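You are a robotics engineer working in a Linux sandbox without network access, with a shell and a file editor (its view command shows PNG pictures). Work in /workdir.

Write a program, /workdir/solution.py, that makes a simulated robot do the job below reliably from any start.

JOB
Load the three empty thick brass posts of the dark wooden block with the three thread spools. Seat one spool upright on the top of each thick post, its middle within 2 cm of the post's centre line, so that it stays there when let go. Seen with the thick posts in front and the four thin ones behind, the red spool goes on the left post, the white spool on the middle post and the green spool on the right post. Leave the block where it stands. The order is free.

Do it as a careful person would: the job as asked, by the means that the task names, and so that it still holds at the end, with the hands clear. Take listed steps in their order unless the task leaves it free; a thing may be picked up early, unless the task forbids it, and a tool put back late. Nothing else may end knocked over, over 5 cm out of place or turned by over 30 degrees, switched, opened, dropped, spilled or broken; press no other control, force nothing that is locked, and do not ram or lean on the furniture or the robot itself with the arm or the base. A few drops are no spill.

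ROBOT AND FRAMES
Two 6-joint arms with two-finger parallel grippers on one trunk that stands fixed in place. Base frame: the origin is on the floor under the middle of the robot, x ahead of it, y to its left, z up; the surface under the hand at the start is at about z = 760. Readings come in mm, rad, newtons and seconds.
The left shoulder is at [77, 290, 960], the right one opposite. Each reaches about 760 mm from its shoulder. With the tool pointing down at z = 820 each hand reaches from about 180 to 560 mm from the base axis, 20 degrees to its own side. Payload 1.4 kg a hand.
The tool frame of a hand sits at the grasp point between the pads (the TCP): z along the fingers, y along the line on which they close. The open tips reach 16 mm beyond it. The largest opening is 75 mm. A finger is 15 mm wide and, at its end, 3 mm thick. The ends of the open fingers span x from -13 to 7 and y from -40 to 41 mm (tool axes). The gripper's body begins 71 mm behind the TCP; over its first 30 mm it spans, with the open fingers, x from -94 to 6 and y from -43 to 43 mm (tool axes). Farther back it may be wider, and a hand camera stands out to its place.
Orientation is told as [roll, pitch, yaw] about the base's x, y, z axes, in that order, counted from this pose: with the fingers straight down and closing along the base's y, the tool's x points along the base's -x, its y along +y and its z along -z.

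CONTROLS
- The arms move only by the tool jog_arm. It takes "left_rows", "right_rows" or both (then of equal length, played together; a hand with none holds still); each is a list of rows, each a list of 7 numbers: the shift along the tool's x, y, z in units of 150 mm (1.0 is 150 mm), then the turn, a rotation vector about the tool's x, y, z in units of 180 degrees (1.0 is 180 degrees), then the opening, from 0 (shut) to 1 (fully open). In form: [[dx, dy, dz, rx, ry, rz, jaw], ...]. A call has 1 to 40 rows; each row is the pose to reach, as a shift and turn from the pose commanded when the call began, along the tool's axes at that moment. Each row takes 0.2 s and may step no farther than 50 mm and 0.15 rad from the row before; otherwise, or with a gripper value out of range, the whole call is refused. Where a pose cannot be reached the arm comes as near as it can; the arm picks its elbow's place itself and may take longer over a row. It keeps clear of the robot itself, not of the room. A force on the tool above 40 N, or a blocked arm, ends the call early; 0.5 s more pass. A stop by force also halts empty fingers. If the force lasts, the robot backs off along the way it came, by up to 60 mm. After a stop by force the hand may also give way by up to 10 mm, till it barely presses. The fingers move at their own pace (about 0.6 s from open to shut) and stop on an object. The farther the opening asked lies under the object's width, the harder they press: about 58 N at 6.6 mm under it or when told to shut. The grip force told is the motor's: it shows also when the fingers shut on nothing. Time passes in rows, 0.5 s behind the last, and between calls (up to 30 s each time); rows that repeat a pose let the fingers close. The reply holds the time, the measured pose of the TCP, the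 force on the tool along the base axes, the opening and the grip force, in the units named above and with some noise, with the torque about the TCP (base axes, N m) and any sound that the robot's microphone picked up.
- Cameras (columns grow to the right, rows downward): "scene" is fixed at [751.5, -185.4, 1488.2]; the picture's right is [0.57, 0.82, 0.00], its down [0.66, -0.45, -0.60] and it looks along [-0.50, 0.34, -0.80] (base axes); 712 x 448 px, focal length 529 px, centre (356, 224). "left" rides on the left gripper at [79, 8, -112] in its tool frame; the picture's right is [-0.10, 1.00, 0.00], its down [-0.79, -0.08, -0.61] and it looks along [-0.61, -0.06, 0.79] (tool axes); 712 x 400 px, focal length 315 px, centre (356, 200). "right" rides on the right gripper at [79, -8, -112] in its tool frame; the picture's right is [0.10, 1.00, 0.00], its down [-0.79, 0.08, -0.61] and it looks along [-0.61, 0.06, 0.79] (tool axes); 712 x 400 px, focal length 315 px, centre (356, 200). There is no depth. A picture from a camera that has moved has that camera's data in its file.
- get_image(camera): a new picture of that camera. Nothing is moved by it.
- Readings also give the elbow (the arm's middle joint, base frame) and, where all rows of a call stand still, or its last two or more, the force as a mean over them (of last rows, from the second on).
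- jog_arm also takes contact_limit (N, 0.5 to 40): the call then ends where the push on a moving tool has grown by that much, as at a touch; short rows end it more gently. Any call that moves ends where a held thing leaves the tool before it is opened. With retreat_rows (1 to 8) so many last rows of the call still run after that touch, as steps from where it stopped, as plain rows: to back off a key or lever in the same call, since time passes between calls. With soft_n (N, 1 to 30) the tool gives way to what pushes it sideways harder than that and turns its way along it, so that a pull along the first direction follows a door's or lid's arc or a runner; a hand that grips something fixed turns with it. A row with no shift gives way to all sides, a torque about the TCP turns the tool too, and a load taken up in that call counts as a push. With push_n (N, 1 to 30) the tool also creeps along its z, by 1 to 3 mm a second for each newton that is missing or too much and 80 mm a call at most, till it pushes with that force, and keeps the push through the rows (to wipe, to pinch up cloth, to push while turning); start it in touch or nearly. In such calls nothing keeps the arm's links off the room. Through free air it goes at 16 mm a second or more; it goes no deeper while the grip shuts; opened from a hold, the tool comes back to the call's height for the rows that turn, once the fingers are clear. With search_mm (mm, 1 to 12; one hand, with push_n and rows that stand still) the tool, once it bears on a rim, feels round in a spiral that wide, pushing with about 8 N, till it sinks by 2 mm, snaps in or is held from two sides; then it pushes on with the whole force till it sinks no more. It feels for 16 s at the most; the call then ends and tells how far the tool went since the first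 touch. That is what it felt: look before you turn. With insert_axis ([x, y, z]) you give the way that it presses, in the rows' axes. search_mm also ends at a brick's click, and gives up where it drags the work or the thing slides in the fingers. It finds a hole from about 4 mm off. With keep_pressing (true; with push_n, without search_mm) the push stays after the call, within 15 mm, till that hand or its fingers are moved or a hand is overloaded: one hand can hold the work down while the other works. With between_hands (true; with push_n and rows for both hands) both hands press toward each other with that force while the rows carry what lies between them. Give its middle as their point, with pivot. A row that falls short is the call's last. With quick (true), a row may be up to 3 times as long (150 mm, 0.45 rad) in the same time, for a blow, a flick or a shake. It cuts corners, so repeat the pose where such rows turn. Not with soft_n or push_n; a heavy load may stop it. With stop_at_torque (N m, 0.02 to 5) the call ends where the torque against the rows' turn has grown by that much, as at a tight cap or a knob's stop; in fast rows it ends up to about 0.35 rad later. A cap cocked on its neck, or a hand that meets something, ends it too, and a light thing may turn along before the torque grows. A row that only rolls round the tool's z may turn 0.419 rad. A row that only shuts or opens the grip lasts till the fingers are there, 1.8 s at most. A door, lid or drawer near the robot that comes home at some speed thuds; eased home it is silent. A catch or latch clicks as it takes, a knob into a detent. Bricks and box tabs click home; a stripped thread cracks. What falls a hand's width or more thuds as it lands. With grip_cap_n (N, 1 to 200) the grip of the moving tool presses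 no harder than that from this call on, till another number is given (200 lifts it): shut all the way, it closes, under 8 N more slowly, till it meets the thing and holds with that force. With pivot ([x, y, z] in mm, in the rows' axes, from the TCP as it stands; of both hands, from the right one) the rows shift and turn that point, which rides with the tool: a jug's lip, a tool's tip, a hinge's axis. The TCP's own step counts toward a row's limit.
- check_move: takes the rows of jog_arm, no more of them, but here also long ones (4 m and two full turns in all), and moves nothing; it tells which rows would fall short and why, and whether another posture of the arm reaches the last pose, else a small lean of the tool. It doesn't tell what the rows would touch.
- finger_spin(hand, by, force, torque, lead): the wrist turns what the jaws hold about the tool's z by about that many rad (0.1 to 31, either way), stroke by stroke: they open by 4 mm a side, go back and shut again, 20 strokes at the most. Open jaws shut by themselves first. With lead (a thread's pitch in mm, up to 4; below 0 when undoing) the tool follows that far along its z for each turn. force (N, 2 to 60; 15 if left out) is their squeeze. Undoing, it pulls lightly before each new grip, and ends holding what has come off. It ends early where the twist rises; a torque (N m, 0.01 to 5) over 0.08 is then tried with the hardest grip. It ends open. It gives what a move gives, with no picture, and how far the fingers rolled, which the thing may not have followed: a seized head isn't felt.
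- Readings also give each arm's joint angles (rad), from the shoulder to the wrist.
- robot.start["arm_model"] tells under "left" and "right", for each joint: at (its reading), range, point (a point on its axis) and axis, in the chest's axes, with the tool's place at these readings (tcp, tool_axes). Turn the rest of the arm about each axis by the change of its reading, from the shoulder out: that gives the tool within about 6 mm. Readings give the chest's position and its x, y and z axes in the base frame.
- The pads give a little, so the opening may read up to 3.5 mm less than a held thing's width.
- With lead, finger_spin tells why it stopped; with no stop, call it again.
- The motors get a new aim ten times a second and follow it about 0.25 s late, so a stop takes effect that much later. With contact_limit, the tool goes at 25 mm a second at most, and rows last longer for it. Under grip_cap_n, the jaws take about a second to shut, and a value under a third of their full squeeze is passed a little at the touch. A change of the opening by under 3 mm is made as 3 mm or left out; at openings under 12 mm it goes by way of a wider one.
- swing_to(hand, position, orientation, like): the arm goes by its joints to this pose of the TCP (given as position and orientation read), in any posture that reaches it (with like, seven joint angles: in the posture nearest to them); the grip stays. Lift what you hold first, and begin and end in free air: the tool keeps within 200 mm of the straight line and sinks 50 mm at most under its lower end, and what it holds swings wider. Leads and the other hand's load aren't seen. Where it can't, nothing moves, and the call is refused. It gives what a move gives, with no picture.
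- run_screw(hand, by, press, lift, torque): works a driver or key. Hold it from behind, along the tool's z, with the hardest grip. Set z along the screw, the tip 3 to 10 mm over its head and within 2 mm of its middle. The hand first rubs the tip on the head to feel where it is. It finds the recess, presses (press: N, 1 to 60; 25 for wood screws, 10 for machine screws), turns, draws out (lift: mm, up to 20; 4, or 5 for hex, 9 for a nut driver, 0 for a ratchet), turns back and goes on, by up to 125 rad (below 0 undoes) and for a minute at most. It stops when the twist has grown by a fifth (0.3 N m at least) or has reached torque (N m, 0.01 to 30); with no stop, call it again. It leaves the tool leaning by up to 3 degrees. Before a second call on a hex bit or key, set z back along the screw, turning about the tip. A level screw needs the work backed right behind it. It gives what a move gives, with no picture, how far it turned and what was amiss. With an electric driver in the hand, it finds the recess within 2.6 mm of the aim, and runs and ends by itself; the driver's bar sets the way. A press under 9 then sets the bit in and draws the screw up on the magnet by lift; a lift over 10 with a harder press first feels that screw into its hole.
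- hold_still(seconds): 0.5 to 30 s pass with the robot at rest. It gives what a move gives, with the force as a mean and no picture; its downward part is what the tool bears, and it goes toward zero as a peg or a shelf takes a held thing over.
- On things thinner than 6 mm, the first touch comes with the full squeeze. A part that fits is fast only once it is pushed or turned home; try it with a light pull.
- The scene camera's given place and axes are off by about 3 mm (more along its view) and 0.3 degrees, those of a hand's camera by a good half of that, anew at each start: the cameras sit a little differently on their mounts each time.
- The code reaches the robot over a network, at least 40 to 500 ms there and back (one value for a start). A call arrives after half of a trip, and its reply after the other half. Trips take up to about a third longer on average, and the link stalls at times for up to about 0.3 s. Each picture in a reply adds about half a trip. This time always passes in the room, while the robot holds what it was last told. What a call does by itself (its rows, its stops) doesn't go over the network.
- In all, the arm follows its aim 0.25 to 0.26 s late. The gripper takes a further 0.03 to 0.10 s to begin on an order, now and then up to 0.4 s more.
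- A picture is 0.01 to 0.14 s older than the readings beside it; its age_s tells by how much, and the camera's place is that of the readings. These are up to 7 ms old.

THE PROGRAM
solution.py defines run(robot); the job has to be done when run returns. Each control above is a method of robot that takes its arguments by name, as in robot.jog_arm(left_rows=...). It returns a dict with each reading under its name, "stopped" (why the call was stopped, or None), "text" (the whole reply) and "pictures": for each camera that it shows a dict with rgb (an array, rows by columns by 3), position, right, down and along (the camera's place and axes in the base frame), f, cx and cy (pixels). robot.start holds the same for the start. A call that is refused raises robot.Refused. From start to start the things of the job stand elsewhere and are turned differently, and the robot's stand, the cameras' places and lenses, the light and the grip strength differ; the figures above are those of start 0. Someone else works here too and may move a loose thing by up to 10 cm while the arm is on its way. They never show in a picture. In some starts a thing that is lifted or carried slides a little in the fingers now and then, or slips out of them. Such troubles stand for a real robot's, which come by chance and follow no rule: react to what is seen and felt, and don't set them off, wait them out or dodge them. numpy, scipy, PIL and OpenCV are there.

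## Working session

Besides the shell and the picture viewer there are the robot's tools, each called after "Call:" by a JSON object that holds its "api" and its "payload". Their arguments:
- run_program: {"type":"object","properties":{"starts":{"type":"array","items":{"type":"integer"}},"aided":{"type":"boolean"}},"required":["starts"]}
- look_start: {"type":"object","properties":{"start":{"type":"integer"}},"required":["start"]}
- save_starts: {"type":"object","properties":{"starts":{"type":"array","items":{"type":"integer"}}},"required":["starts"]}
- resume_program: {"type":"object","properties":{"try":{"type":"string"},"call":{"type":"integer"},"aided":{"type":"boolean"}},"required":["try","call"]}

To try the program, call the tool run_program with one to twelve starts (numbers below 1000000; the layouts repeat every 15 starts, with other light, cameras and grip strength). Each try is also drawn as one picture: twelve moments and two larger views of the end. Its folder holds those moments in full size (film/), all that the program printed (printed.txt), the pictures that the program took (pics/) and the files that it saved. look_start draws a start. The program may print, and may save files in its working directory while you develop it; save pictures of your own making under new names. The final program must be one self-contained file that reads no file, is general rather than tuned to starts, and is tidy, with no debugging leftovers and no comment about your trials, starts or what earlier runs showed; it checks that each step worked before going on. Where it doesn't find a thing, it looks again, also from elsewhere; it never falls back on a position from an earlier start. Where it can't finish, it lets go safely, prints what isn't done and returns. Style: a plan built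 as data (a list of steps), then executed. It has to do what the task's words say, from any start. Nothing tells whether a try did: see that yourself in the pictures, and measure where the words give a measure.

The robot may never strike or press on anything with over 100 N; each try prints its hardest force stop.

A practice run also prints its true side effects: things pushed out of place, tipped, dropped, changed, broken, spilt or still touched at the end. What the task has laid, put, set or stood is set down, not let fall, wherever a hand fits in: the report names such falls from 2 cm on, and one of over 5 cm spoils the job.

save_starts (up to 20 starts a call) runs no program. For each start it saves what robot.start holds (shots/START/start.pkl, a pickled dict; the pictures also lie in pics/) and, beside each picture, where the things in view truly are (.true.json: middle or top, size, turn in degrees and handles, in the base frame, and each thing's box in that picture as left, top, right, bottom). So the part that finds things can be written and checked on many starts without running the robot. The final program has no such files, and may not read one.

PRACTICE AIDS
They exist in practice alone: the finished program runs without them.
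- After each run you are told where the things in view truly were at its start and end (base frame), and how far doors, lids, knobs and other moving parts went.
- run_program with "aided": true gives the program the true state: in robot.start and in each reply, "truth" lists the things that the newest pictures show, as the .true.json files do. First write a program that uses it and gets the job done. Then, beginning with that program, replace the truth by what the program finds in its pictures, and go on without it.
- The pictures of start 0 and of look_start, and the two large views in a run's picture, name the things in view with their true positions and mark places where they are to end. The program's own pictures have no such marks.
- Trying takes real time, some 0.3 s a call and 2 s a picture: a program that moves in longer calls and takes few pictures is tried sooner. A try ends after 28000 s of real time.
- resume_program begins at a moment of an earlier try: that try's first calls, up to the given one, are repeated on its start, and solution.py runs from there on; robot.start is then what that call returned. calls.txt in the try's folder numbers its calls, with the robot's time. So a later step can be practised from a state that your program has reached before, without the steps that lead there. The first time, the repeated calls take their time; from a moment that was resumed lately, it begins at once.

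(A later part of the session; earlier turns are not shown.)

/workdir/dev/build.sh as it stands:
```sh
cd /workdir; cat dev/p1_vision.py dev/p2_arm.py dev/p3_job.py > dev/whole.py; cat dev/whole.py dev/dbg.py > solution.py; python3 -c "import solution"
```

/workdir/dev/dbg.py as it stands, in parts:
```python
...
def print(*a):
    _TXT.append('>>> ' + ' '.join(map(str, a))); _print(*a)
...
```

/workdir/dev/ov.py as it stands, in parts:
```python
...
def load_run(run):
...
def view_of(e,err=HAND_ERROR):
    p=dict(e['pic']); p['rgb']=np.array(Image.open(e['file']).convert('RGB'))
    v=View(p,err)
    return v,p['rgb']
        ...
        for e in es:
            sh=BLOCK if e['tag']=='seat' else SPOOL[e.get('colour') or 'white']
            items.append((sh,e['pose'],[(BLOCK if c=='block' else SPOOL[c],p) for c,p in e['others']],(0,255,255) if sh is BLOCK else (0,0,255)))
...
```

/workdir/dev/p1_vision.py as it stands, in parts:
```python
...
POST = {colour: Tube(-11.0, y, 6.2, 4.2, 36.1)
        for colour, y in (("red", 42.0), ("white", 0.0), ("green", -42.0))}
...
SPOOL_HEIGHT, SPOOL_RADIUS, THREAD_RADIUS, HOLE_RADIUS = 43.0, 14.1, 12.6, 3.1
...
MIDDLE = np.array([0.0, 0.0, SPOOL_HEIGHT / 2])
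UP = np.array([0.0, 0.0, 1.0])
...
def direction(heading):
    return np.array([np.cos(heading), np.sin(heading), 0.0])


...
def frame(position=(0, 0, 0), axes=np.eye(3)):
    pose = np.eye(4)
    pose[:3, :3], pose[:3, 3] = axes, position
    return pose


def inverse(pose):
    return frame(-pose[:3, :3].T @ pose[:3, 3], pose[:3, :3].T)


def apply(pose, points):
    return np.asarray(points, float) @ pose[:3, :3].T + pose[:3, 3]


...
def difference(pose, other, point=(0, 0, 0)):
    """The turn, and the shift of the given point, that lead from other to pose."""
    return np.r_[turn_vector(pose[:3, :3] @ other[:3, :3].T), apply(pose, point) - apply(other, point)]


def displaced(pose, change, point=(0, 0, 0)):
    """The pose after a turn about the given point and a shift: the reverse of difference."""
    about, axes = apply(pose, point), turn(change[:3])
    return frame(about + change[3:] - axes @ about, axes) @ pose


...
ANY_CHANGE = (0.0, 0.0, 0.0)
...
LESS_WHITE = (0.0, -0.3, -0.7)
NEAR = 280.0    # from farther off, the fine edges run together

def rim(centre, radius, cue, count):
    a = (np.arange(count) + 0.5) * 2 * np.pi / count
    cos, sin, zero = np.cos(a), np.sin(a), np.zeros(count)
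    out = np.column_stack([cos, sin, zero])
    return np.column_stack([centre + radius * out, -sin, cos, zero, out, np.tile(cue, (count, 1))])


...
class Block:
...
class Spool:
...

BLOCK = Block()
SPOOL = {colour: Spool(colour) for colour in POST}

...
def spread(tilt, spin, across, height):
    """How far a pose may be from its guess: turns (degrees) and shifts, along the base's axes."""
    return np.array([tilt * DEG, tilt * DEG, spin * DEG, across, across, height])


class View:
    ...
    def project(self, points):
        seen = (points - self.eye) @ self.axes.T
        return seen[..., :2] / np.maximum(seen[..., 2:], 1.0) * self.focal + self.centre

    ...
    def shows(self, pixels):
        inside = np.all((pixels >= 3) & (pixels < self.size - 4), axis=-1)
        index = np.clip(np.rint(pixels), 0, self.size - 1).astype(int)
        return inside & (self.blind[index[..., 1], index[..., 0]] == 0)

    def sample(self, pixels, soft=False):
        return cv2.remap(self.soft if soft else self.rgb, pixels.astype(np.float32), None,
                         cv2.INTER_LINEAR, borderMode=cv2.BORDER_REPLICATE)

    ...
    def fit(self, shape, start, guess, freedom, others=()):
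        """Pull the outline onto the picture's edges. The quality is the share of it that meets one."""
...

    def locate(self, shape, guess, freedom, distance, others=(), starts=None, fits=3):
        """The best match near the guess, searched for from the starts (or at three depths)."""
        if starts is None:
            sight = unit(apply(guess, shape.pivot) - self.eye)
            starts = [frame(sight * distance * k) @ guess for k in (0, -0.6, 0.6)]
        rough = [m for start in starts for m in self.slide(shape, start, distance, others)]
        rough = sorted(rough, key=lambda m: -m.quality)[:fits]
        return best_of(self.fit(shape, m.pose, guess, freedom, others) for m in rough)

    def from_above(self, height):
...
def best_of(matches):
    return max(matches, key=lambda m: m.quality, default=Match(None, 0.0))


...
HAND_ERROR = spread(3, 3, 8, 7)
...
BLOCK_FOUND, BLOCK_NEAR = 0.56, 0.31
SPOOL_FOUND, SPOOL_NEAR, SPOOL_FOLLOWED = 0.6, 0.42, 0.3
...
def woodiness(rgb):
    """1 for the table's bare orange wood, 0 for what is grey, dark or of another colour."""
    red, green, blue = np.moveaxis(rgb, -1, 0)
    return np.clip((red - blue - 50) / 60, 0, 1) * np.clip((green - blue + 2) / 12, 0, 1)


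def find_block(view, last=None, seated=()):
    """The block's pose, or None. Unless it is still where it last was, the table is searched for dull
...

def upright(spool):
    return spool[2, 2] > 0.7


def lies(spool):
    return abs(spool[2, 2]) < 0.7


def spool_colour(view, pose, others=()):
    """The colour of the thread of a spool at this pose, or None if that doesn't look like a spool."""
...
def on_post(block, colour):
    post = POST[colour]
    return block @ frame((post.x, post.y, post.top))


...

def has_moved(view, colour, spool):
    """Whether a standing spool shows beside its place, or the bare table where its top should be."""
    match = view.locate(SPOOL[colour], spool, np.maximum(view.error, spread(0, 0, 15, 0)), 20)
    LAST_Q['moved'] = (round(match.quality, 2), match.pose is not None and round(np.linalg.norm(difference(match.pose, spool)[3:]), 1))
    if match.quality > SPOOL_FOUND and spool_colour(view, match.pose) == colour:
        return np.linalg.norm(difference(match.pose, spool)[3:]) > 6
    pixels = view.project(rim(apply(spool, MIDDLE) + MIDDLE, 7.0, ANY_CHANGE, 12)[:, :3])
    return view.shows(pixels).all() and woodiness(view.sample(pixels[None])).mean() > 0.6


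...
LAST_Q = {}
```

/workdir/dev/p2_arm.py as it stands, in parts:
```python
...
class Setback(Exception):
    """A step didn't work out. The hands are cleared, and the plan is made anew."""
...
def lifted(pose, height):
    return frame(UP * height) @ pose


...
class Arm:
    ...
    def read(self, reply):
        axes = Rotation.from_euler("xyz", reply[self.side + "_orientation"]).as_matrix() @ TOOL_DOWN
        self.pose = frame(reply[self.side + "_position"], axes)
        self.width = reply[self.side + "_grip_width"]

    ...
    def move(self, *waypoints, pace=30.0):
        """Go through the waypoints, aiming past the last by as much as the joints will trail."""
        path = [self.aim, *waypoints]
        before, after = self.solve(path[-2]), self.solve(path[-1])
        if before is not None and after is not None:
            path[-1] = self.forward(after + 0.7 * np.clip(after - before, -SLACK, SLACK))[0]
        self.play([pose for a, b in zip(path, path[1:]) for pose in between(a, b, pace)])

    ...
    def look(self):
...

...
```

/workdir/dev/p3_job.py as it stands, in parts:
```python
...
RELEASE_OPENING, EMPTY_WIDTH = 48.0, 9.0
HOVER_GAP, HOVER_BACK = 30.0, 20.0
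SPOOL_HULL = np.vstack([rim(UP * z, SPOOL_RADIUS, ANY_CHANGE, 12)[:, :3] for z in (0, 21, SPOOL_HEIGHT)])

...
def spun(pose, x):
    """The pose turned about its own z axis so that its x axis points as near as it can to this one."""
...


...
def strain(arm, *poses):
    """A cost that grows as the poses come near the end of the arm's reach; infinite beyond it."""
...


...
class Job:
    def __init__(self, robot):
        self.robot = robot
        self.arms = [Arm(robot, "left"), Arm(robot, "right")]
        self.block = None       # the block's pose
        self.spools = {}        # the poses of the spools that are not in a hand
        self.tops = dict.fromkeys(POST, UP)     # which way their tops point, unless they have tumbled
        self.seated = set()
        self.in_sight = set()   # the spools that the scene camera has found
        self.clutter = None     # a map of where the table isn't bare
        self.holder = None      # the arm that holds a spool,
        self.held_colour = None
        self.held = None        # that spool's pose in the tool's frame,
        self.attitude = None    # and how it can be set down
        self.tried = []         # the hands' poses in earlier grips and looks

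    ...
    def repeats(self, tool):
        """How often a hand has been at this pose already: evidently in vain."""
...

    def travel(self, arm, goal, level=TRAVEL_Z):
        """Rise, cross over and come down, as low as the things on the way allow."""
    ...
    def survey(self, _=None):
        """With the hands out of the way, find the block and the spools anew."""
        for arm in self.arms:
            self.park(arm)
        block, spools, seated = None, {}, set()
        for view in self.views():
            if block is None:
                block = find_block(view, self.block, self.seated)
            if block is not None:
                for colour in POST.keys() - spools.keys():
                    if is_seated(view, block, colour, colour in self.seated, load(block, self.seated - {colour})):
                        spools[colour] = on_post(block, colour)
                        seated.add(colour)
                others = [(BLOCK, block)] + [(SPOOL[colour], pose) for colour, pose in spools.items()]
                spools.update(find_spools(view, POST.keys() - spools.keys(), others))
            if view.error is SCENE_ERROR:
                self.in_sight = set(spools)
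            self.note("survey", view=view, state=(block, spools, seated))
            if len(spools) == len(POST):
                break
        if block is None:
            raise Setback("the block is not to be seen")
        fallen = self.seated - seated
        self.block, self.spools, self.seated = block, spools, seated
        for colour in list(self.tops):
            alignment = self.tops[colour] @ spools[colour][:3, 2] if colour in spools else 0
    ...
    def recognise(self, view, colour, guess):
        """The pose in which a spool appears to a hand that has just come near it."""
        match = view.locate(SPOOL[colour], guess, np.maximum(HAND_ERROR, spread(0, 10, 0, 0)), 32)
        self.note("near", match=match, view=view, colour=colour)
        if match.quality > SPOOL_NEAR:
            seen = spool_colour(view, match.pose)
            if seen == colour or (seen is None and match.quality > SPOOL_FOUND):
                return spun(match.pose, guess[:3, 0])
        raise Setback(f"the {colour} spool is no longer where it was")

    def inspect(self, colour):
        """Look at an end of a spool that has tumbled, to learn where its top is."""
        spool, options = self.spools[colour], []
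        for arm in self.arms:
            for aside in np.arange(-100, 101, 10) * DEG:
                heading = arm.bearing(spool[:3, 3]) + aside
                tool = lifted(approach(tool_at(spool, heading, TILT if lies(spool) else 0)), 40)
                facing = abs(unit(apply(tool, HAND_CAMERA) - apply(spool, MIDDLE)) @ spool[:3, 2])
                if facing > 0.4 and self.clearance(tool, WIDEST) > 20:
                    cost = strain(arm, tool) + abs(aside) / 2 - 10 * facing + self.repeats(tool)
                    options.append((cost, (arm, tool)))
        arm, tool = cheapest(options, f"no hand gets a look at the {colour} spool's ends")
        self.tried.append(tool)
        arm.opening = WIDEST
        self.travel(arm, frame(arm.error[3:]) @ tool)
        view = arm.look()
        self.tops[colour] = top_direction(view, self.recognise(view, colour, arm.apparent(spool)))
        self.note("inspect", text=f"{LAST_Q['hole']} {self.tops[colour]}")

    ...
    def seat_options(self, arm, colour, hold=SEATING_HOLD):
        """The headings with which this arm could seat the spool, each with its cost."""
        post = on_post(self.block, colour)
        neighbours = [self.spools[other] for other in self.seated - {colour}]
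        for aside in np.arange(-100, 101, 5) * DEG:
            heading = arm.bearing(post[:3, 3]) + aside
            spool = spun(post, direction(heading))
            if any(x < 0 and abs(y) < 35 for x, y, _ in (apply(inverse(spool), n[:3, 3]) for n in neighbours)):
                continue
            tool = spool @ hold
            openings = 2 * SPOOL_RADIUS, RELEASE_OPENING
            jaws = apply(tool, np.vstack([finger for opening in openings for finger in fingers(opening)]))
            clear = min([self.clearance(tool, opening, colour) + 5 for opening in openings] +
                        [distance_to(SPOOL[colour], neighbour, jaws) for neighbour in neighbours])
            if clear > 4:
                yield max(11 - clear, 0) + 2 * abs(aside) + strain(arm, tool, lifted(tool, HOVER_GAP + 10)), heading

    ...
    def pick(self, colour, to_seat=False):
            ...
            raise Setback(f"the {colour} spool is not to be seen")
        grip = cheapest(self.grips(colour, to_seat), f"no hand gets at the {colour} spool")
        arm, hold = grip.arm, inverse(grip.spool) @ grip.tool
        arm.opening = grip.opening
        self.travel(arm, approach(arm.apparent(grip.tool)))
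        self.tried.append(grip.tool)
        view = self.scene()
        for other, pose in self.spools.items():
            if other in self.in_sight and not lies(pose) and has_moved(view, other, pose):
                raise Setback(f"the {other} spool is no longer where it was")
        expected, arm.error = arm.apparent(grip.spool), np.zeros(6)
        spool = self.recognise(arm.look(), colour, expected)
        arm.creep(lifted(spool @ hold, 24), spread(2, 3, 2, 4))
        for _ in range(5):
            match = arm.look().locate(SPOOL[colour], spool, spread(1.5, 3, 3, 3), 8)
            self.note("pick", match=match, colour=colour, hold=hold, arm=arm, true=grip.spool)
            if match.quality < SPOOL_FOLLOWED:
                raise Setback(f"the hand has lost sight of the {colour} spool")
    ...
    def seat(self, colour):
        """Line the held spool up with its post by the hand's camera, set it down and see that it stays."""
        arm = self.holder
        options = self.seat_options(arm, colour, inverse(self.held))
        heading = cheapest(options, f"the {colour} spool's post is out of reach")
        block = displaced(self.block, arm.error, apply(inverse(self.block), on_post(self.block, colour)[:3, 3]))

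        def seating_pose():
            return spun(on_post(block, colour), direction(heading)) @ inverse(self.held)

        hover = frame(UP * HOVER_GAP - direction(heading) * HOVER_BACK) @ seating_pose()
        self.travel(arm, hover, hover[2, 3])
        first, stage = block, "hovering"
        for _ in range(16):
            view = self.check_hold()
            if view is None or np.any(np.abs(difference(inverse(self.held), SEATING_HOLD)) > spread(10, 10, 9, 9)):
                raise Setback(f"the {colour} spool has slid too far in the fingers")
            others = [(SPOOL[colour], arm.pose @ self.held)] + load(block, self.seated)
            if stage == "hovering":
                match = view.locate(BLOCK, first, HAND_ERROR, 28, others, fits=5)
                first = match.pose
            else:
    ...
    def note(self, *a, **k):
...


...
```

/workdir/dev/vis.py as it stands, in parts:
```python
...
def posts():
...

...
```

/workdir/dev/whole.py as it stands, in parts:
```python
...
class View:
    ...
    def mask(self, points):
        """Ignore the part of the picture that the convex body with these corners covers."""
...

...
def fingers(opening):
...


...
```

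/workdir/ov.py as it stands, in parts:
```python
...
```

```bash
cd /workdir; cp dev/p1_vision.py dev/p1_v2.py; cp dev/p2_arm.py dev/p2_v2.py; cp dev/p3_job.py dev/p3_v2.py; python3 - <<'EOF'
def sub(path, pairs):
    s=open(path).read()
    for a,b in pairs:
        assert s.count(a)==1,(path,a,s.count(a))
        s=s.replace(a,b)
    open(path,'w').write(s)

sub('dev/p1_vision.py',[
('''    def locate(self, shape, guess, freedom, distance, others=(), starts=None, fits=3):
        """The best match near the guess, searched for from the starts (or at three depths)."""
''','''    def matches(self, shape, guess, freedom, distance, others=(), starts=None, fits=3):
        """The matches near the guess, searched for from the starts (or at three depths)."""
'''),
('''        return best_of(self.fit(shape, m.pose, guess, freedom, others) for m in rough)
''','''        return [self.fit(shape, m.pose, guess, freedom, others) for m in rough]

    def locate(self, *search, **options):
        return best_of(self.matches(*search, **options))

    def align(self, seen, known):
        """Correct the camera's pose, so that a thing seen at one pose appears at its known one."""
        correction = known @ inverse(seen)
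        self.eye, self.axes = apply(correction, self.eye), self.axes @ correction[:3, :3].T
'''),
('''def upright(spool):
''','''def sight_block(view, guess, others=()):
    """The block's best match in a hand's picture, up to about 6 cm from the guess."""
    steps = np.arange(-48, 49, 24)
    starts = [frame((x, y, 0)) @ guess for x in steps for y in steps]
    return view.locate(BLOCK, guess, np.maximum(HAND_ERROR, spread(0, 0, 25, 0)), 16, others, starts, 6)


def upright(spool):
'''),
('''def has_moved(view, colour, spool):
    """Whether a standing spool shows beside its place, or the bare table where its top should be."""
''','''def has_moved(before, view, colour, spool):
    """Whether a standing spool shows beside its place, or has bared the table since the earlier view."""
'''),
('''    pixels = view.project(rim(apply(spool, MIDDLE) + MIDDLE, 7.0, ANY_CHANGE, 12)[:, :3])
    return view.shows(pixels).all() and woodiness(view.sample(pixels[None])).mean() > 0.6
''','''    core = np.vstack([rim(UP * z, 8.0, ANY_CHANGE, 12)[:, :3] for z in np.linspace(4, SPOOL_HEIGHT, 6)])
    pixels = view.project(apply(spool, core))[None]
    return np.mean(woodiness(view.sample(pixels)) - woodiness(before.sample(pixels)) > 0.5) > 0.15
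'''),
])

sub('dev/p3_job.py',[
('''HOVER_GAP, HOVER_BACK = 30.0, 20.0
''','''OUTLOOK, HOVER = (60.0, 45.0), (30.0, 20.0)     # how far over and before its post a spool is held for a look
'''),
('''        self.in_sight = set()   # the spools that the scene camera has found
''','''        self.in_sight = {}      # the scene camera's view in which each spool was found
'''),
('''                block = find_block(view, self.block, self.seated)
            if block is not None:
                for colour in POST''','''                block = find_block(view, self.block, self.seated)
            elif view.error is HAND_ERROR:
                match = sight_block(view, block)
                self.note("align", match=match)
                if match.quality > BLOCK_FOUND:
                    view.align(match.pose, block)
            if block is not None:
                for colour in POST'''),
('''        block, spools, seated = None, {}, set()
''','''        block, spools, seated, self.in_sight = None, {}, set(), {}
'''),
('''                self.in_sight = set(spools)
''','''                self.in_sight = {**dict.fromkeys(spools, view), **self.in_sight}
'''),
('''        match = view.locate(SPOOL[colour], guess, np.maximum(HAND_ERROR, spread(0, 10, 0, 0)), 32)
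        self.note("near", match=match, view=view, colour=colour)
        if match.quality > SPOOL_NEAR:
            seen = spool_colour(view, match.pose)
            if seen == colour or (seen is None and match.quality > SPOOL_FOUND):
                return spun(match.pose, guess[:3, 0])
        raise''','''        matches = view.matches(SPOOL[colour], guess, np.maximum(HAND_ERROR, spread(0, 10, 0, 0)), 32, fits=6)
        for thread, least in ((colour, SPOOL_NEAR), (None, SPOOL_FOUND)):
            match = best_of(m for m in matches if m.quality > least and spool_colour(view, m.pose) == thread)
            self.note("near", match=match, view=view, colour=colour)
            if match.pose is not None:
                return spun(match.pose, guess[:3, 0])
        raise'''),
('''- 10 * facing + self.repeats(tool)
''','''- 10 * facing + 5 * self.repeats(tool)
'''),
('''strain(arm, tool, lifted(tool, HOVER_GAP + 10)), heading''','''strain(arm, tool, lifted(tool, 40)), heading'''),
('''            if other in self.in_sight and not lies(pose) and has_moved(view, other, pose):
''','''            if other in self.in_sight and not lies(pose) and has_moved(self.in_sight[other], view, other, pose):
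'''),
('''        block = displaced(self.block, arm.error, apply(inverse(self.block), on_post(self.block, colour)[:3, 3]))

        def seating_pose():
            return spun(on_post(block, colour), direction(heading)) @ inverse(self.held)

        hover = frame(UP * HOVER_GAP - direction(heading) * HOVER_BACK) @ seating_pose()
        self.travel(arm, hover, hover[2, 3])
        first, stage = block, "hovering"
''','''        post = on_post(frame(), colour)[:3, 3]
        block = displaced(self.block, arm.error, post)

        def seating_pose(gap=0, back=0):
            spool = spun(on_post(block, colour), direction(heading))
            return frame(UP * gap - direction(heading) * back) @ spool @ inverse(self.held)

        outlook = seating_pose(*OUTLOOK)
        self.travel(arm, outlook, outlook[2, 3])
        view, others = arm.look(), [(SPOOL[colour], arm.pose @ self.held)]
        match = sight_block(view, block, others)
        self.note("outlook", match=match, view=view, others=others, text=match.pose is not None and f"{difference(match.pose, block, post)[3:]}" or "")
        if match.quality < BLOCK_NEAR:
            raise Setback("the block is no longer where it was")
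        block, arm.error = match.pose, difference(match.pose, self.block, post)
        arm.move(seating_pose(*HOVER))
        first, stage = block, "hovering"
'''),
])
EOF
sed -i "s/sh=BLOCK if e\['tag'\]=='seat'/sh=BLOCK if e['tag'] in ('seat','outlook','align')/" dev/ov.py
sh dev/build.sh; cat dev/final.py
```

```text
import re
s=open('/workdir/dev/whole.py').read()
s=s.replace('''
    def note(self, *a, **k):
        pass
''','')
s=s.replace('\n\nLAST_Q = {}\n','\n')
s=''.join(l for l in s.splitlines(True) if 'LAST_Q' not in l and 'self.note(' not in l)
open('/workdir/solution.py','w').write(s)
for i,l in enumerate(s.splitlines(),1):
    if len(l)>118: print(i,len(l),l)
print(len(s.splitlines()),'lines')
```

Call:
{"api": "run_program", "payload": {"starts": [6049,4517,3,9], "aided": true}}

```text
start 6049: the program ran to its end; ended at 128 s after 104 calls; force stops 0; side effects: none; picture: runs/024_start6049/film.png
truly, at the start (base frame, mm): thread spool middle [363.0, 82.0, 781.0], turned -103.0 degrees; stick pin stand middle [452.0, -38.0, 780.0], turned -90.0 degrees; thread spool middle [350.0, 8.0, 781.0], turned 105.0 degrees; thread spool middle [353.0, -142.0, 781.0], turned -96.0 degrees; glass bead middle [462.0, -183.0, 768.0], turned -90.0 degrees; glass bead middle [464.0, -170.0, 770.0], turned 11.0 degrees; glass bead middle [463.0, -152.0, 768.0], turned -90.0 degrees; glass bead middle [477.0, -202.0, 770.0], turned -55.0 degrees; glass bead middle [473.0, -160.0, 770.0], turned 69.0 degrees; bead dish middle [475.0, -175.0, 770.0], turned -90.0 degrees; glass bead middle [481.0, -189.0, 768.0], turned -90.0 degrees; glass bead middle [484.0, -167.0, 768.0], turned -90.0 degrees; glass bead middle [481.0, -148.0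, 768.0], turned -90.0 degrees; glass bead middle [494.0, -189.0, 770.0], turned 38.0 degrees; glass bead middle [497.0, -166.0, 770.0], turned -82.0 degrees; glass bead middle [492.0, -154.0, 768.0], turned -90.0 degrees
truly, at the end (base frame, mm): thread spool middle [440.0, 4.0, 817.0], turned -96.0 degrees; stick pin stand middle [452.0, -38.0, 780.0], turned -90.0 degrees; thread spool middle [441.0, -38.0, 817.0], turned 93.0 degrees; thread spool middle [442.0, -81.0, 817.0], turned -84.0 degrees; spray bottle trigger middle [382.0, 508.0, 985.0], turned to -0.0 degrees (shut 0.0, open 20.0); sponge middle [350.0, 400.0, 776.0]; rubber stamp middle [445.0, 171.0, 774.0], turned -87.0 degrees; glass bead middle [462.0, -183.0, 768.0], turned -90.0 degrees; tassel chain middle [461.0, -397.0, 764.0], turned to 0.0 degrees (shut 0.0, open 75.0); tassel chain middle [457.0, -406.0, 764.0], turned to 0.0 degrees (shut 0.0, open 75.0); glass bead middle [477.0, -202.0, 770.0], turned -55.0 degrees; card blank middle [488.0, -295.0, 760.0], turned -88.0 degrees; glass bead middle [464.0, -170.0, 770.0], turned 11.0 degrees; tassel chain middle [459.0, -415.0, 764.0], turned to 0.0 degrees (shut 0.0, open 75.0); tassel chain middle [455.0, -426.0, 764.0], turned to 0.0 degrees (shut 0.0, open 75.0); spray bottle middle [400.0, 540.0, 895.0], turned 60.0 degrees
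truly, parts that move: tassel chain turns from 0 (shut) to 75 (open) degrees: 0 at the start, 0 to 0 on the way, 0 at the end; tassel chain turns from 0 (shut) to 75 (open) degrees: 0 at the start, 0 to 0 on the way, 0 at the end; tassel chain turns from 0 (shut) to 75 (open) degrees: 0 at the start, 0 to 0 on the way, 0 at the end; tassel chain turns from 0 (shut) to 75 (open) degrees: 0 at the start, 0 to 0 on the way, 0 at the end; tassel chain turns from 0 (shut) to 75 (open) degrees: 0 at the start, 0 to 0 on the way, 0 at the end; tassel pack lid turns from 0 (shut) to 168 (open) degrees: -0 at the start, -0 to -0 on the way, -0 at the end; spray bottle trigger turns from 0 (shut) to 20 (open) degrees: -0 at the start, -0 to -0 on the way, -0 at the end
All three spools are seated.

start 4517: the program ran to its end; ended at 139 s after 94 calls; force stops 0; side effects: none; picture: runs/024_start4517/film.png
truly, at the start (base frame, mm): thread spool middle [400.0, 90.0, 781.0], turned 110.0 degrees; stick pin stand middle [502.0, 12.0, 780.0], turned -90.0 degrees; thread spool middle [404.0, 28.0, 781.0], turned 46.0 degrees; thread spool middle [381.0, -113.0, 781.0], turned -79.0 degrees; rubber stamp middle [499.0, 173.0, 774.0], turned -98.0 degrees; rubber stamp middle [495.0, 221.0, 774.0], turned -87.0 degrees; rubber stamp middle [495.0, 125.0, 774.0], turned -84.0 degrees; glass bead middle [512.0, -133.0, 768.0], turned -90.0 degrees; glass bead middle [514.0, -120.0, 770.0], turned 11.0 degrees; glass bead middle [513.0, -102.0, 768.0], turned -90.0 degrees; glass bead middle [523.0, -110.0, 770.0], turned 69.0 degrees; leaf charm middle [594.0, 82.0, 765.0], turned -151.0 degrees; glass bead middle [527.0, -152.0, 770.0], turned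 -55.0 degrees; bead dish middle [525.0, -125.0, 770.0], turned -90.0 degrees; glass bead middle [531.0, -139.0, 768.0], turned -90.0 degrees; flower charm middle [587.0, 52.0, 766.0], turned -61.0 degrees
truly, at the end (base frame, mm): thread spool middle [491.0, 53.0, 817.0], turned 113.0 degrees; stick pin stand middle [502.0, 12.0, 780.0], turned -90.0 degrees; thread spool middle [492.0, 12.0, 817.0], turned 28.0 degrees; thread spool middle [492.0, -29.0, 817.0], turned -63.0 degrees; sponge middle [400.0, 450.0, 776.0]; spray bottle trigger middle [432.0, 558.0, 985.0], turned to -0.0 degrees (shut 0.0, open 20.0); rubber stamp middle [495.0, 221.0, 774.0], turned -87.0 degrees; tassel chain middle [507.0, -356.0, 764.0], turned to 0.0 degrees (shut 0.0, open 75.0); tassel chain middle [511.0, -347.0, 764.0], turned to 0.0 degrees (shut 0.0, open 75.0); rubber stamp middle [499.0, 173.0, 774.0], turned -98.0 degrees; tassel chain middle [505.0, -376.0, 764.0], turned to 0.0 degrees (shut 0.0, open 75.0); tassel chain middle [509.0, -365.0, 764.0], turned to 0.0 degrees (shut 0.0, open 75.0); tassel chain middle [507.0, -385.0, 764.0], turned to 0.0 degrees (shut 0.0, open 75.0); tassel chain middle [508.0, -395.0, 764.0], turned to 0.0 degrees (shut 0.0, open 75.0); tassel chain middle [505.0, -404.0, 764.0], turned to 0.0 degrees (shut 0.0, open 75.0); tassel chain middle [526.0, -357.0, 764.0], turned to 0.0 degrees (shut 0.0, open 75.0)
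truly, parts that move: spray bottle trigger turns from 0 (shut) to 20 (open) degrees: -0 at the start, -0 to -0 on the way, -0 at the end; tassel chain turns from 0 (shut) to 75 (open) degrees: 0 at the start, 0 to 0 on the way, 0 at the end; tassel chain turns from 0 (shut) to 75 (open) degrees: 0 at the start, 0 to 0 on the way, 0 at the end; tassel chain turns from 0 (shut) to 75 (open) degrees: 0 at the start, 0 to 0 on the way, 0 at the end; tassel chain turns from 0 (shut) to 75 (open) degrees: 0 at the start, 0 to 0 on the way, 0 at the end; tassel chain turns from 0 (shut) to 75 (open) degrees: 0 at the start, 0 to 0 on the way, 0 at the end; tassel chain turns from 0 (shut) to 75 (open) degrees: 0 at the start, 0 to 0 on the way, 0 at the end; tassel chain turns from 0 (shut) to 75 (open) degrees: 0 at the start, 0 to 0 on the way, 0 at the end
All three spools are seated.

start 3: the program ran to its end; ended at 120 s after 95 calls; force stops 0; side effects: none; picture: runs/024_start3/film.png
truly, at the start (base frame, mm): thread spool middle [359.0, 121.0, 781.0], turned -54.0 degrees; stick pin stand middle [452.0, -38.0, 780.0], turned -90.0 degrees; thread spool middle [363.0, 63.0, 781.0], turned 35.0 degrees; thread spool middle [358.0, -69.0, 781.0], turned -37.0 degrees; glass bead middle [462.0, -183.0, 768.0], turned -90.0 degrees; glass bead middle [464.0, -170.0, 770.0], turned 11.0 degrees; glass bead middle [463.0, -152.0, 768.0], turned -90.0 degrees; glass bead middle [473.0, -160.0, 770.0], turned 69.0 degrees; glass bead middle [477.0, -202.0, 770.0], turned -55.0 degrees; bead dish middle [475.0, -175.0, 770.0], turned -90.0 degrees; glass bead middle [481.0, -189.0, 768.0], turned -90.0 degrees; glass bead middle [484.0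, -167.0, 768.0], turned -90.0 degrees; glass bead middle [481.0, -148.0, 768.0], turned -90.0 degrees; glass bead middle [494.0, -189.0, 770.0], turned 38.0 degrees; glass bead middle [492.0, -154.0, 768.0], turned -90.0 degrees; glass bead middle [497.0, -166.0, 770.0], turned -82.0 degrees
truly, at the end (base frame, mm): thread spool middle [442.0, 3.0, 817.0], turned -54.0 degrees; stick pin stand middle [452.0, -38.0, 780.0], turned -90.0 degrees; thread spool middle [441.0, -39.0, 817.0], turned 11.0 degrees; thread spool middle [441.0, -80.0, 817.0], turned -20.0 degrees; sponge middle [350.0, 400.0, 776.0]; spray bottle trigger middle [382.0, 508.0, 985.0], turned to -0.0 degrees (shut 0.0, open 20.0); rubber stamp middle [445.0, 171.0, 774.0], turned -87.0 degrees; glass bead middle [462.0, -183.0, 768.0], turned -90.0 degrees; tassel chain middle [461.0, -397.0, 764.0], turned to 0.0 degrees (shut 0.0, open 75.0); glass bead middle [477.0, -202.0, 770.0], turned -55.0 degrees; tassel chain middle [457.0, -406.0, 764.0], turned to 0.0 degrees (shut 0.0, open 75.0); spray bottle middle [400.0, 540.0, 895.0], turned 60.0 degrees; glass bead middle [464.0, -170.0, 770.0], turned 11.0 degrees; card blank middle [488.0, -295.0, 760.0], turned -88.0 degrees; tassel chain middle [459.0, -415.0, 764.0], turned to 0.0 degrees (shut 0.0, open 75.0); glass bead middle [481.0, -189.0, 768.0], turned -90.0 degrees
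truly, parts that move: tassel chain turns from 0 (shut) to 75 (open) degrees: 0 at the start, 0 to 0 on the way, 0 at the end; tassel chain turns from 0 (shut) to 75 (open) degrees: 0 at the start, 0 to 0 on the way, 0 at the end; tassel chain turns from 0 (shut) to 75 (open) degrees: 0 at the start, 0 to 0 on the way, 0 at the end; tassel chain turns from 0 (shut) to 75 (open) degrees: 0 at the start, 0 to 0 on the way, 0 at the end; spray bottle trigger turns from 0 (shut) to 20 (open) degrees: -0 at the start, -0 to -0 on the way, -0 at the end
All three spools are seated.

start 9: the program ran to its end; ended at 136 s after 95 calls; force stops 0; side effects: none; picture: runs/024_start9/film.png
truly, at the start (base frame, mm): thread spool middle [397.0, -10.0, 781.0], turned 146.0 degrees; stick pin stand middle [502.0, -88.0, 780.0], turned -90.0 degrees; thread spool middle [380.0, -128.0, 781.0], turned -74.0 degrees; thread spool middle [369.0, -188.0, 781.0], turned -154.0 degrees; spray bottle middle [450.0, 490.0, 895.0], turned 60.0 degrees; sponge middle [400.0, 350.0, 776.0]; glass bead middle [513.0, -202.0, 768.0], turned -90.0 degrees; glass bead middle [514.0, -220.0, 770.0], turned 11.0 degrees; glass bead middle [512.0, -233.0, 768.0], turned -90.0 degrees; glass bead middle [523.0, -210.0, 770.0], turned 69.0 degrees; glass bead middle [531.0, -198.0, 768.0], turned -90.0 degrees; bead dish middle [525.0, -225.0, 770.0], turned -90.0 degrees; glass bead middle [534.0, -217.0, 768.0], turned -90.0 degrees; glass bead middle [527.0, -252.0, 770.0], turned -55.0 degrees; glass bead middle [531.0, -239.0, 768.0], turned -90.0 degrees; glass bead middle [542.0, -204.0, 768.0], turned -90.0 degrees
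truly, at the end (base frame, mm): thread spool middle [491.0, -47.0, 817.0], turned 144.0 degrees; stick pin stand middle [502.0, -88.0, 780.0], turned -90.0 degrees; thread spool middle [490.0, -88.0, 817.0], turned -53.0 degrees; thread spool middle [491.0, -130.0, 817.0], turned -152.0 degrees; spray bottle trigger middle [432.0, 458.0, 985.0], turned to -0.0 degrees (shut 0.0, open 20.0); sponge middle [400.0, 350.0, 776.0]; spray bottle middle [450.0, 490.0, 895.0], turned 60.0 degrees; glass bead middle [512.0, -233.0, 768.0], turned -90.0 degrees; glass bead middle [514.0, -220.0, 770.0], turned 11.0 degrees; glass bead middle [513.0, -202.0, 768.0], turned -90.0 degrees; glass bead middle [527.0, -252.0, 770.0], turned -55.0 degrees; glass bead middle [523.0, -210.0, 770.0], turned 69.0 degrees; bead dish middle [525.0, -225.0, 770.0], turned -90.0 degrees; glass bead middle [531.0, -239.0, 768.0], turned -90.0 degrees; glass bead middle [534.0, -217.0, 768.0], turned -90.0 degrees; rubber stamp middle [495.0, 121.0, 774.0], turned -87.0 degrees
truly, parts that move: spray bottle trigger turns from 0 (shut) to 20 (open) degrees: -0 at the start, -0 to -0 on the way, -0 at the end
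All three spools are seated.
```

```bash
cd /workdir; grep -h -E "outlook|hovering|>>>|align|after" runs/024_start*/notes.txt | grep -v aligning | cut -c1-170
```

```text
 16 t 26.2 outlook q0.52 [ 4.8 -3.7 -1.1]
 18 t 28.3 seat q0.58 hovering foot [-18.1 -11.9  29.2] lean [ 0.9 -0.3] TRUE[-16.6 -11.7  28.4]t3
 29 t 40.5 after mo(0.9, np.float64(0.1)) [] green[359. -72. 781.] red[360. 118. 781.] block [453.5 -41.7 760.1] TRUE[ 0.4 -0.7 -0.6]t0
 50 t 65.5 outlook q0.71 [-2.1 -0.   0. ]
 52 t 67.2 seat q0.73 hovering foot [-8.8 20.6 29.3] lean [ 0.4 -0.3] TRUE[-7.6 20.3 28.4]t1
 62 t 77.9 after mo(0.85, np.float64(0.1)) ['w'] green[359. -72. 781.] block [453.6 -41.7 760.1] TRUE[ 1.4 -0.7 -0.6]t0
 79 t101.2 outlook q0.42 [  1.6   6.2 -11.7]
 81 t103.0 seat q0.48 hovering foot [  1.3 -11.8  23.1] lean [-1.8 -1. ] TRUE[  0.4 -11.7  22.4]t2
 93 t115.6 after mo(0.79, np.float64(0.1)) ['r', 'w']  block [453.8 -41.7 760.2] TRUE[ 0.4  0.3 -0.6]t0
>>> All three spools are seated.
 17 t 33.0 outlook q0.63 [ 3.2 -0.9 -0.2]
 19 t 35.5 seat q0.69 hovering foot [-15.8  -9.6  30.2] lean [0.3 0.2] TRUE[-15.6  -8.7  29.4]t2
 31 t 49.1 after mo(0.86, np.float64(0.0)) [] green[ 377. -113.  781.] red[397.  91. 781.] block [499.5  12.  760. ] TRUE[ 1.4  0.3 -0.6]t0
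 47 t 74.0 outlook q0.64 [-0.6  2.8 -0.2]
 49 t 76.1 seat q0.67 hovering foot [-5.5 19.8 32.8] lean [0.  0.2] TRUE[-4.6 20.3 32.4]t0
 62 t 91.2 after mo(0.83, np.float64(0.1)) ['w'] green[ 377. -113.  781.] block [499.6  12.  760. ] TRUE[ 0.4 -0.7 -0.6]t0
 78 t116.2 outlook q0.59 [ 1.2 -1.9  1.4]
 80 t118.4 seat q0.61 hovering foot [  3.2 -20.2  35.3] lean [-0.6 -0.1] TRUE[  3.4 -20.7  34.4]t1
 92 t133.5 after mo(0.88, np.float64(0.1)) ['w', 'r']  block [499.7  12.  760. ] TRUE[ 1.4  1.3 -0.6]t0
>>> All three spools are seated.
 20 t 31.9 outlook q0.69 [ 4.3 -1.9  0.1]
 22 t 33.9 seat q0.70 hovering foot [-15.4 -10.   32.5] lean [ 0.3 -0.1] TRUE[-14.6  -9.7  32.4]t2
 35 t 45.7 after mo(0.73, np.float64(0.0)) [] green[ 349. -151.  781.] red[359.  75. 781.] block [448.5 -46.3 760.1] TRUE[ 0.4  0.3 -0.6]t0
 61 t 74.1 outlook q0.64 [-5.2  1.  -3.1]
 63 t 76.1 seat q0.59 hovering foot [-15.6  22.1  26.8] lean [0.6 0. ] TRUE[-14.6  22.3  26.4]t1
 74 t 86.5 after mo(0.82, np.float64(0.1)) ['w'] green[ 349. -151.  781.] block [448.6 -46.  760.1] TRUE[-0.6  0.3 -0.6]t0
 90 t110.8 outlook q0.66 [ 2.3 -2.3  1.3]
 92 t112.4 seat q0.66 hovering foot [  1.5 -21.9  35.8] lean [ 0.1 -0. ] TRUE[  1.4 -21.7  35.4]t1
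102 t123.5 after mo(0.92, np.float64(0.1)) ['r', 'w']  block [449.1 -45.6 760. ] TRUE[ 1.4 -0.7 -0.6]t0
>>> All three spools are seated.
 17 t 30.7 outlook q0.77 [ 2.8  2.8 -0.9]
 19 t 33.1 seat q0.78 hovering foot [-13.2  12.7  31.8] lean [-0.2  0.5] TRUE[-12.6  12.3  31.4]t1
 28 t 43.8 after mo(0.26, np.float64(27.6)) [] red[393. -12. 781.] green[ 364. -191.  781.] block [498.3 -90.5 760. ] TRUE[-0.6  0.3 -0.6]t0
 46 t 70.8 outlook q0.69 [1.6 2.  0.8]
 48 t 73.0 seat q0.72 hovering foot [-4.4 19.9 34.3] lean [-0.1 -0.3] TRUE[-4.6 20.3 34.4]t0
 64 t 91.1 after mo(0.1, np.float64(13.7)) ['w'] green[ 364. -192.  781.] block [498.3 -90.2 760.1] TRUE[ 0.4 -0.7 -0.6]t0
 79 t115.0 outlook q0.63 [-0.2 -3.2  1. ]
 81 t117.1 seat q0.65 hovering foot [ -5.4 -20.1  32.6] lean [-0.5 -0.3] TRUE[ -5.6 -19.7  32.4]t1
 93 t131.6 after mo(0.9, np.float64(0.0)) ['w', 'r']  block [498.4 -90.  760.1] TRUE[ 0.4  0.3 -0.6]t0
>>> All three spools are seated.
```

```bash
cd /workdir; cat > dev/t_wide.py <<'EOF'
import sys,glob,time;sys.path.insert(0,'dev')
from ov import *
np.set_printoptions(precision=1,suppress=True,linewidth=190)
rng=np.random.default_rng(1)
for run in sys.argv[1:]:
    for e in load_run(run):
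        if e['tag']!='outlook': continue
        v,_=view_of(e); side=min(e['arms'],key=lambda s:np.linalg.norm(e['arms'][s][0][:3,3]-v.eye)); pose,w=e['arms'][side]
        for f in fingers(w): v.mask(apply(pose,f))
        v.blind=cv2.dilate(v.blind,np.ones((7,7),np.uint8))
        others=[(SPOOL[c],p) for c,p in e['others']]; o=f"{run[-6:]} {e['n']} q{e['q']:.2f} |"; t=time.time()
        for d in (10,20,35,50,60,100,110):
            g=frame(direction(rng.uniform(0,7))*d+UP*rng.normal()*4)@e['pose']
            m=sight_block(v,g,others); o+=f" {d}:{m.quality:.2f}/{np.linalg.norm(difference(m.pose,e['pose'])[3:]):.0f}" if m.pose is not None else f" {d}:-"
        print(o,f'{(time.time()-t)/7:.1f}s')
EOF
python3 dev/t_wide.py runs/024_start3 runs/024_start4517 > /tmp/a.txt & python3 dev/t_wide.py runs/024_start6049 runs/024_start9; wait; cat /tmp/a.txt; python3 dev/ov.py runs/024_start3 pics/o.png 16 50 79 81
```

```text
rt6049 20 q0.69 | 10:0.69/0 20:0.69/0 35:0.69/0 50:0.69/0 60:0.69/0 100:0.36/41 110:0.21/113 0.9s
rt6049 61 q0.64 | 10:0.64/0 20:0.47/1 35:0.64/0 50:0.47/1 60:0.64/0 100:0.29/130 110:0.22/86 0.5s
rt6049 90 q0.66 | 10:0.66/0 20:0.50/12 35:0.66/0 50:0.66/0 60:0.66/0 100:0.20/86 110:0.25/94 0.4s
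start9 17 q0.77 | 10:0.77/0 20:0.77/0 35:0.77/0 50:0.77/0 60:0.77/0 100:0.36/136 110:0.25/35 0.5s
start9 46 q0.69 | 10:0.69/0 20:0.69/0 35:0.69/0 50:0.69/0 60:0.69/0 100:0.24/71 110:0.29/126 0.5s
start9 79 q0.63 | 10:0.64/0 20:0.64/0 35:0.63/0 50:0.64/0 60:0.64/0 100:0.26/68 110:0.27/79 0.5s
start3 16 q0.52 | 10:0.53/0 20:0.52/0 35:0.52/0 50:0.53/0 60:0.53/0 100:0.25/39 110:0.19/100 0.8s
start3 50 q0.71 | 10:0.70/0 20:0.70/0 35:0.70/0 50:0.70/0 60:0.71/0 100:0.31/128 110:0.19/90 0.6s
start3 79 q0.42 | 10:0.45/61 20:0.45/61 35:0.43/27 50:0.44/28 60:0.44/4 100:0.20/74 110:0.21/78 0.4s
rt4517 17 q0.63 | 10:0.63/0 20:0.63/0 35:0.63/0 50:0.63/0 60:0.63/0 100:0.22/80 110:0.26/121 0.6s
rt4517 47 q0.64 | 10:0.65/0 20:0.64/0 35:0.65/0 50:0.65/0 60:0.65/0 100:0.22/68 110:0.25/124 0.5s
rt4517 78 q0.59 | 10:0.59/0 20:0.59/0 35:0.59/0 50:0.48/12 60:0.59/0 100:0.48/72 110:0.42/82 0.4s
```

View /workdir/pics/o.png

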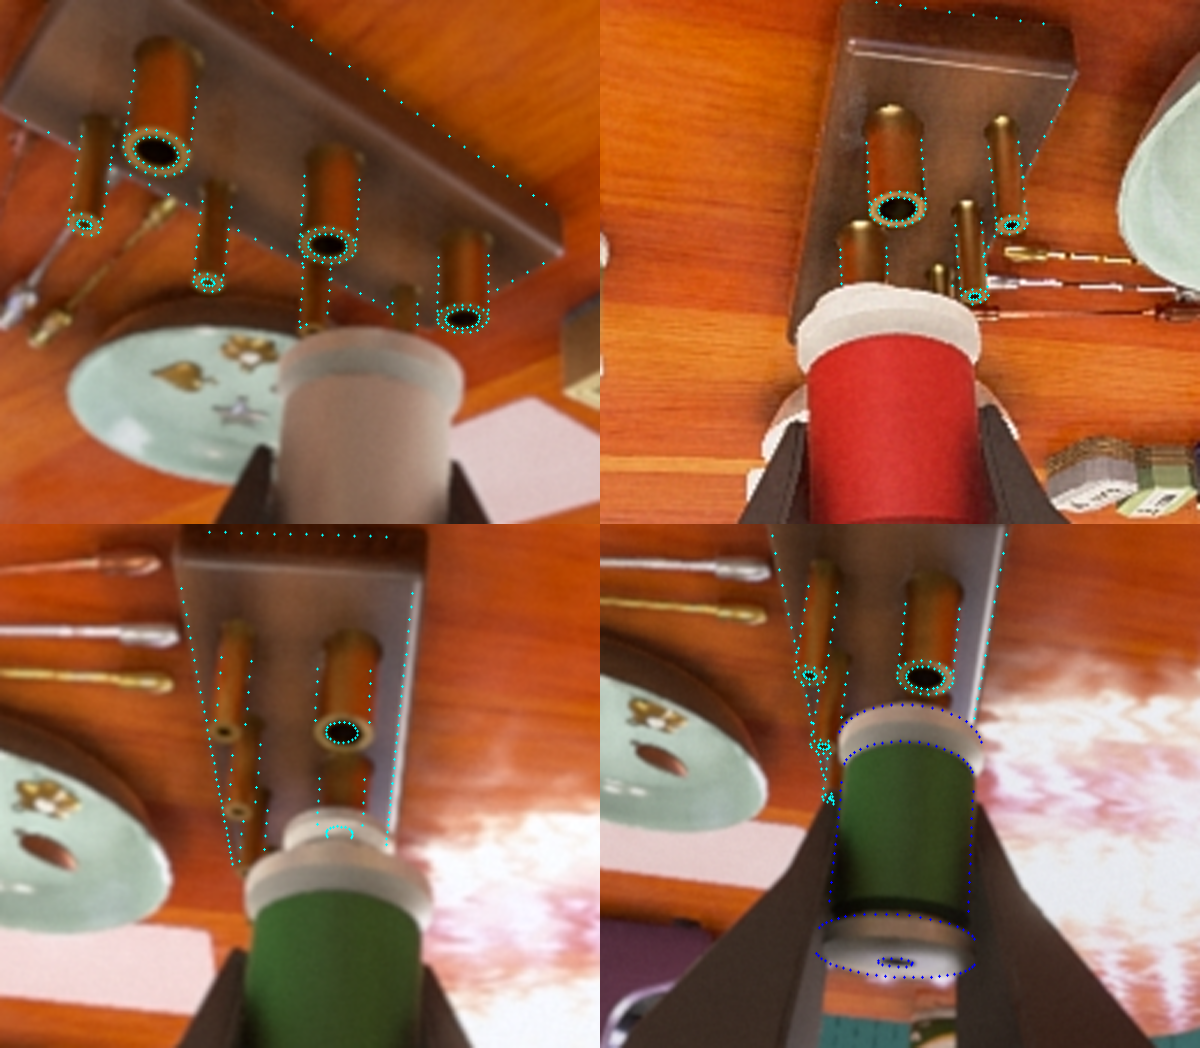

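```bash
cd /workdir; cat > dev/sub.py <<'EOF'
def sub(path, pairs):
    s=open(path).read()
    for a,b in pairs:
        assert s.count(a)==1,(path,a,s.count(a))
        s=s.replace(a,b)
    open(path,'w').write(s)
EOF
python3 - <<'EOF'
import sys; sys.path.insert(0,'dev')
from sub import sub
sub('dev/p1_vision.py',[
('NEAR = 280.0','NEAR = 310.0'),
('''BLOCK = Block()
''','''class LoadedBlock:
    """The block together with the spools of these colours on their posts."""
    pivot = Block.pivot

    def __init__(self, colours):
        self.feet = {colour: on_post(frame(), colour)[:3, 3] for colour in colours}
        self.solids = Block.solids + [(x, y, radius, z + bottom, z + top) for x, y, z in self.feet.values()
                                      for _, _, radius, bottom, top in Spool.solids]

    def edges(self, eye):
        spools = [SPOOL[colour].edges(eye - foot) + np.pad(foot, (0, 9)) for colour, foot in self.feet.items()]
        return np.vstack([Block.edges(eye)] + spools)


BLOCK = Block()
'''),
('''def sight_block(view, guess, others=()):
    """The block's best match in a hand's picture, up to about 6 cm from the guess."""
    steps = np.arange(-48, 49, 24)
    starts = [frame((x, y, 0)) @ guess for x in steps for y in steps]
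    return view.locate(BLOCK, guess, np.maximum(HAND_ERROR, spread(0, 0, 25, 0)), 16, others, starts, 6)
''','''def sight_block(view, guess, seated, others=()):
    """Where a hand's picture clearly shows the block, up to about 6 cm from the guess; otherwise None."""
    steps, freedom = np.arange(-48, 49, 24), np.maximum(HAND_ERROR, spread(0, 0, 25, 0))
    starts = [frame((x, y, 0)) @ guess for x in steps for y in steps]
    match = view.locate(LoadedBlock(seated), guess, freedom, 16, others, starts, 10)
    LAST_Q['sight'] = match
    return match.pose if match.quality > BLOCK_FOUND else None
'''),
])
sub('dev/p3_job.py',[
('''                match = sight_block(view, block)
                self.note("align", match=match)
                if match.quality > BLOCK_FOUND:
                    view.align(match.pose, block)
''','''                seen = sight_block(view, block, seated)
                self.note("align", match=LAST_Q.pop('sight'))
                if seen is not None:
                    view.align(seen, block)
'''),
('''        view, others = arm.look(), [(SPOOL[colour], arm.pose @ self.held)]
        match = sight_block(view, block, others)
        self.note("outlook", match=match, view=view, others=others, text=match.pose is not None and f"{difference(match.pose, block, post)[3:]}" or "")
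        if match.quality < BLOCK_NEAR:
            raise Setback("the block is no longer where it was")
        block, arm.error = match.pose, difference(match.pose, self.block, post)
''','''        seen = sight_block(arm.look(), block, self.seated, [(SPOOL[colour], arm.pose @ self.held)])
        self.note("outlook", match=LAST_Q.pop('sight'), others=[(SPOOL[colour], arm.pose @ self.held)], text=seen is not None and f"{difference(seen, block, post)[3:]}" or "")
        if seen is not None:
            block, arm.error = seen, difference(seen, self.block, post)
'''),
])
sub('dev/t_wide.py',[
("m=sight_block(v,g,others);","sight_block(v,g,{'white':[],'red':['white'],'green':['white','red']}[e['colour']],others); m=LAST_Q['sight'];"),
])
EOF
sh dev/build.sh; python3 dev/t_wide.py runs/024_start3 runs/024_start4517 > /tmp/a.txt & python3 dev/t_wide.py runs/024_start6049 runs/024_start9; wait; cat /tmp/a.txt
```

```text
rt6049 20 q0.69 | 10:0.69/0 20:0.69/0 35:0.69/0 50:0.69/0 60:0.69/0 100:0.36/41 110:0.26/103 0.8s
rt6049 61 q0.64 | 10:0.68/0 20:0.68/1 35:0.68/1 50:0.68/1 60:0.69/0 100:0.25/33 110:0.21/117 0.7s
rt6049 90 q0.66 | 10:0.66/0 20:0.67/0 35:0.66/0 50:0.66/0 60:0.67/0 100:0.22/78 110:0.18/54 1.1s
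start9 17 q0.77 | 10:0.77/0 20:0.77/0 35:0.77/0 50:0.77/0 60:0.77/0 100:0.36/136 110:0.25/35 0.9s
start9 46 q0.69 | 10:0.71/1 20:0.71/1 35:0.71/1 50:0.71/0 60:0.70/1 100:0.25/39 110:0.21/123 0.8s
start9 79 q0.63 | 10:0.67/0 20:0.67/0 35:0.66/0 50:0.66/0 60:0.66/0 100:0.35/57 110:0.27/79 1.0s
start3 16 q0.52 | 10:0.53/0 20:0.52/0 35:0.52/0 50:0.53/0 60:0.53/0 100:0.25/39 110:0.20/103 0.9s
start3 50 q0.71 | 10:0.70/0 20:0.70/0 35:0.70/0 50:0.70/0 60:0.70/0 100:0.24/30 110:0.17/101 0.7s
start3 79 q0.42 | 10:0.48/12 20:0.46/1 35:0.45/3 50:0.45/2 60:0.45/1 100:0.19/88 110:0.15/94 1.0s
rt4517 17 q0.63 | 10:0.63/0 20:0.63/0 35:0.63/0 50:0.63/0 60:0.63/0 100:0.22/52 110:0.26/121 0.9s
rt4517 47 q0.64 | 10:0.66/0 20:0.66/0 35:0.66/0 50:0.66/0 60:0.66/0 100:0.34/63 110:0.19/131 0.8s
rt4517 78 q0.59 | 10:0.61/0 20:0.60/0 35:0.60/0 50:0.61/0 60:0.61/0 100:0.48/72 110:0.43/82 1.0s
```

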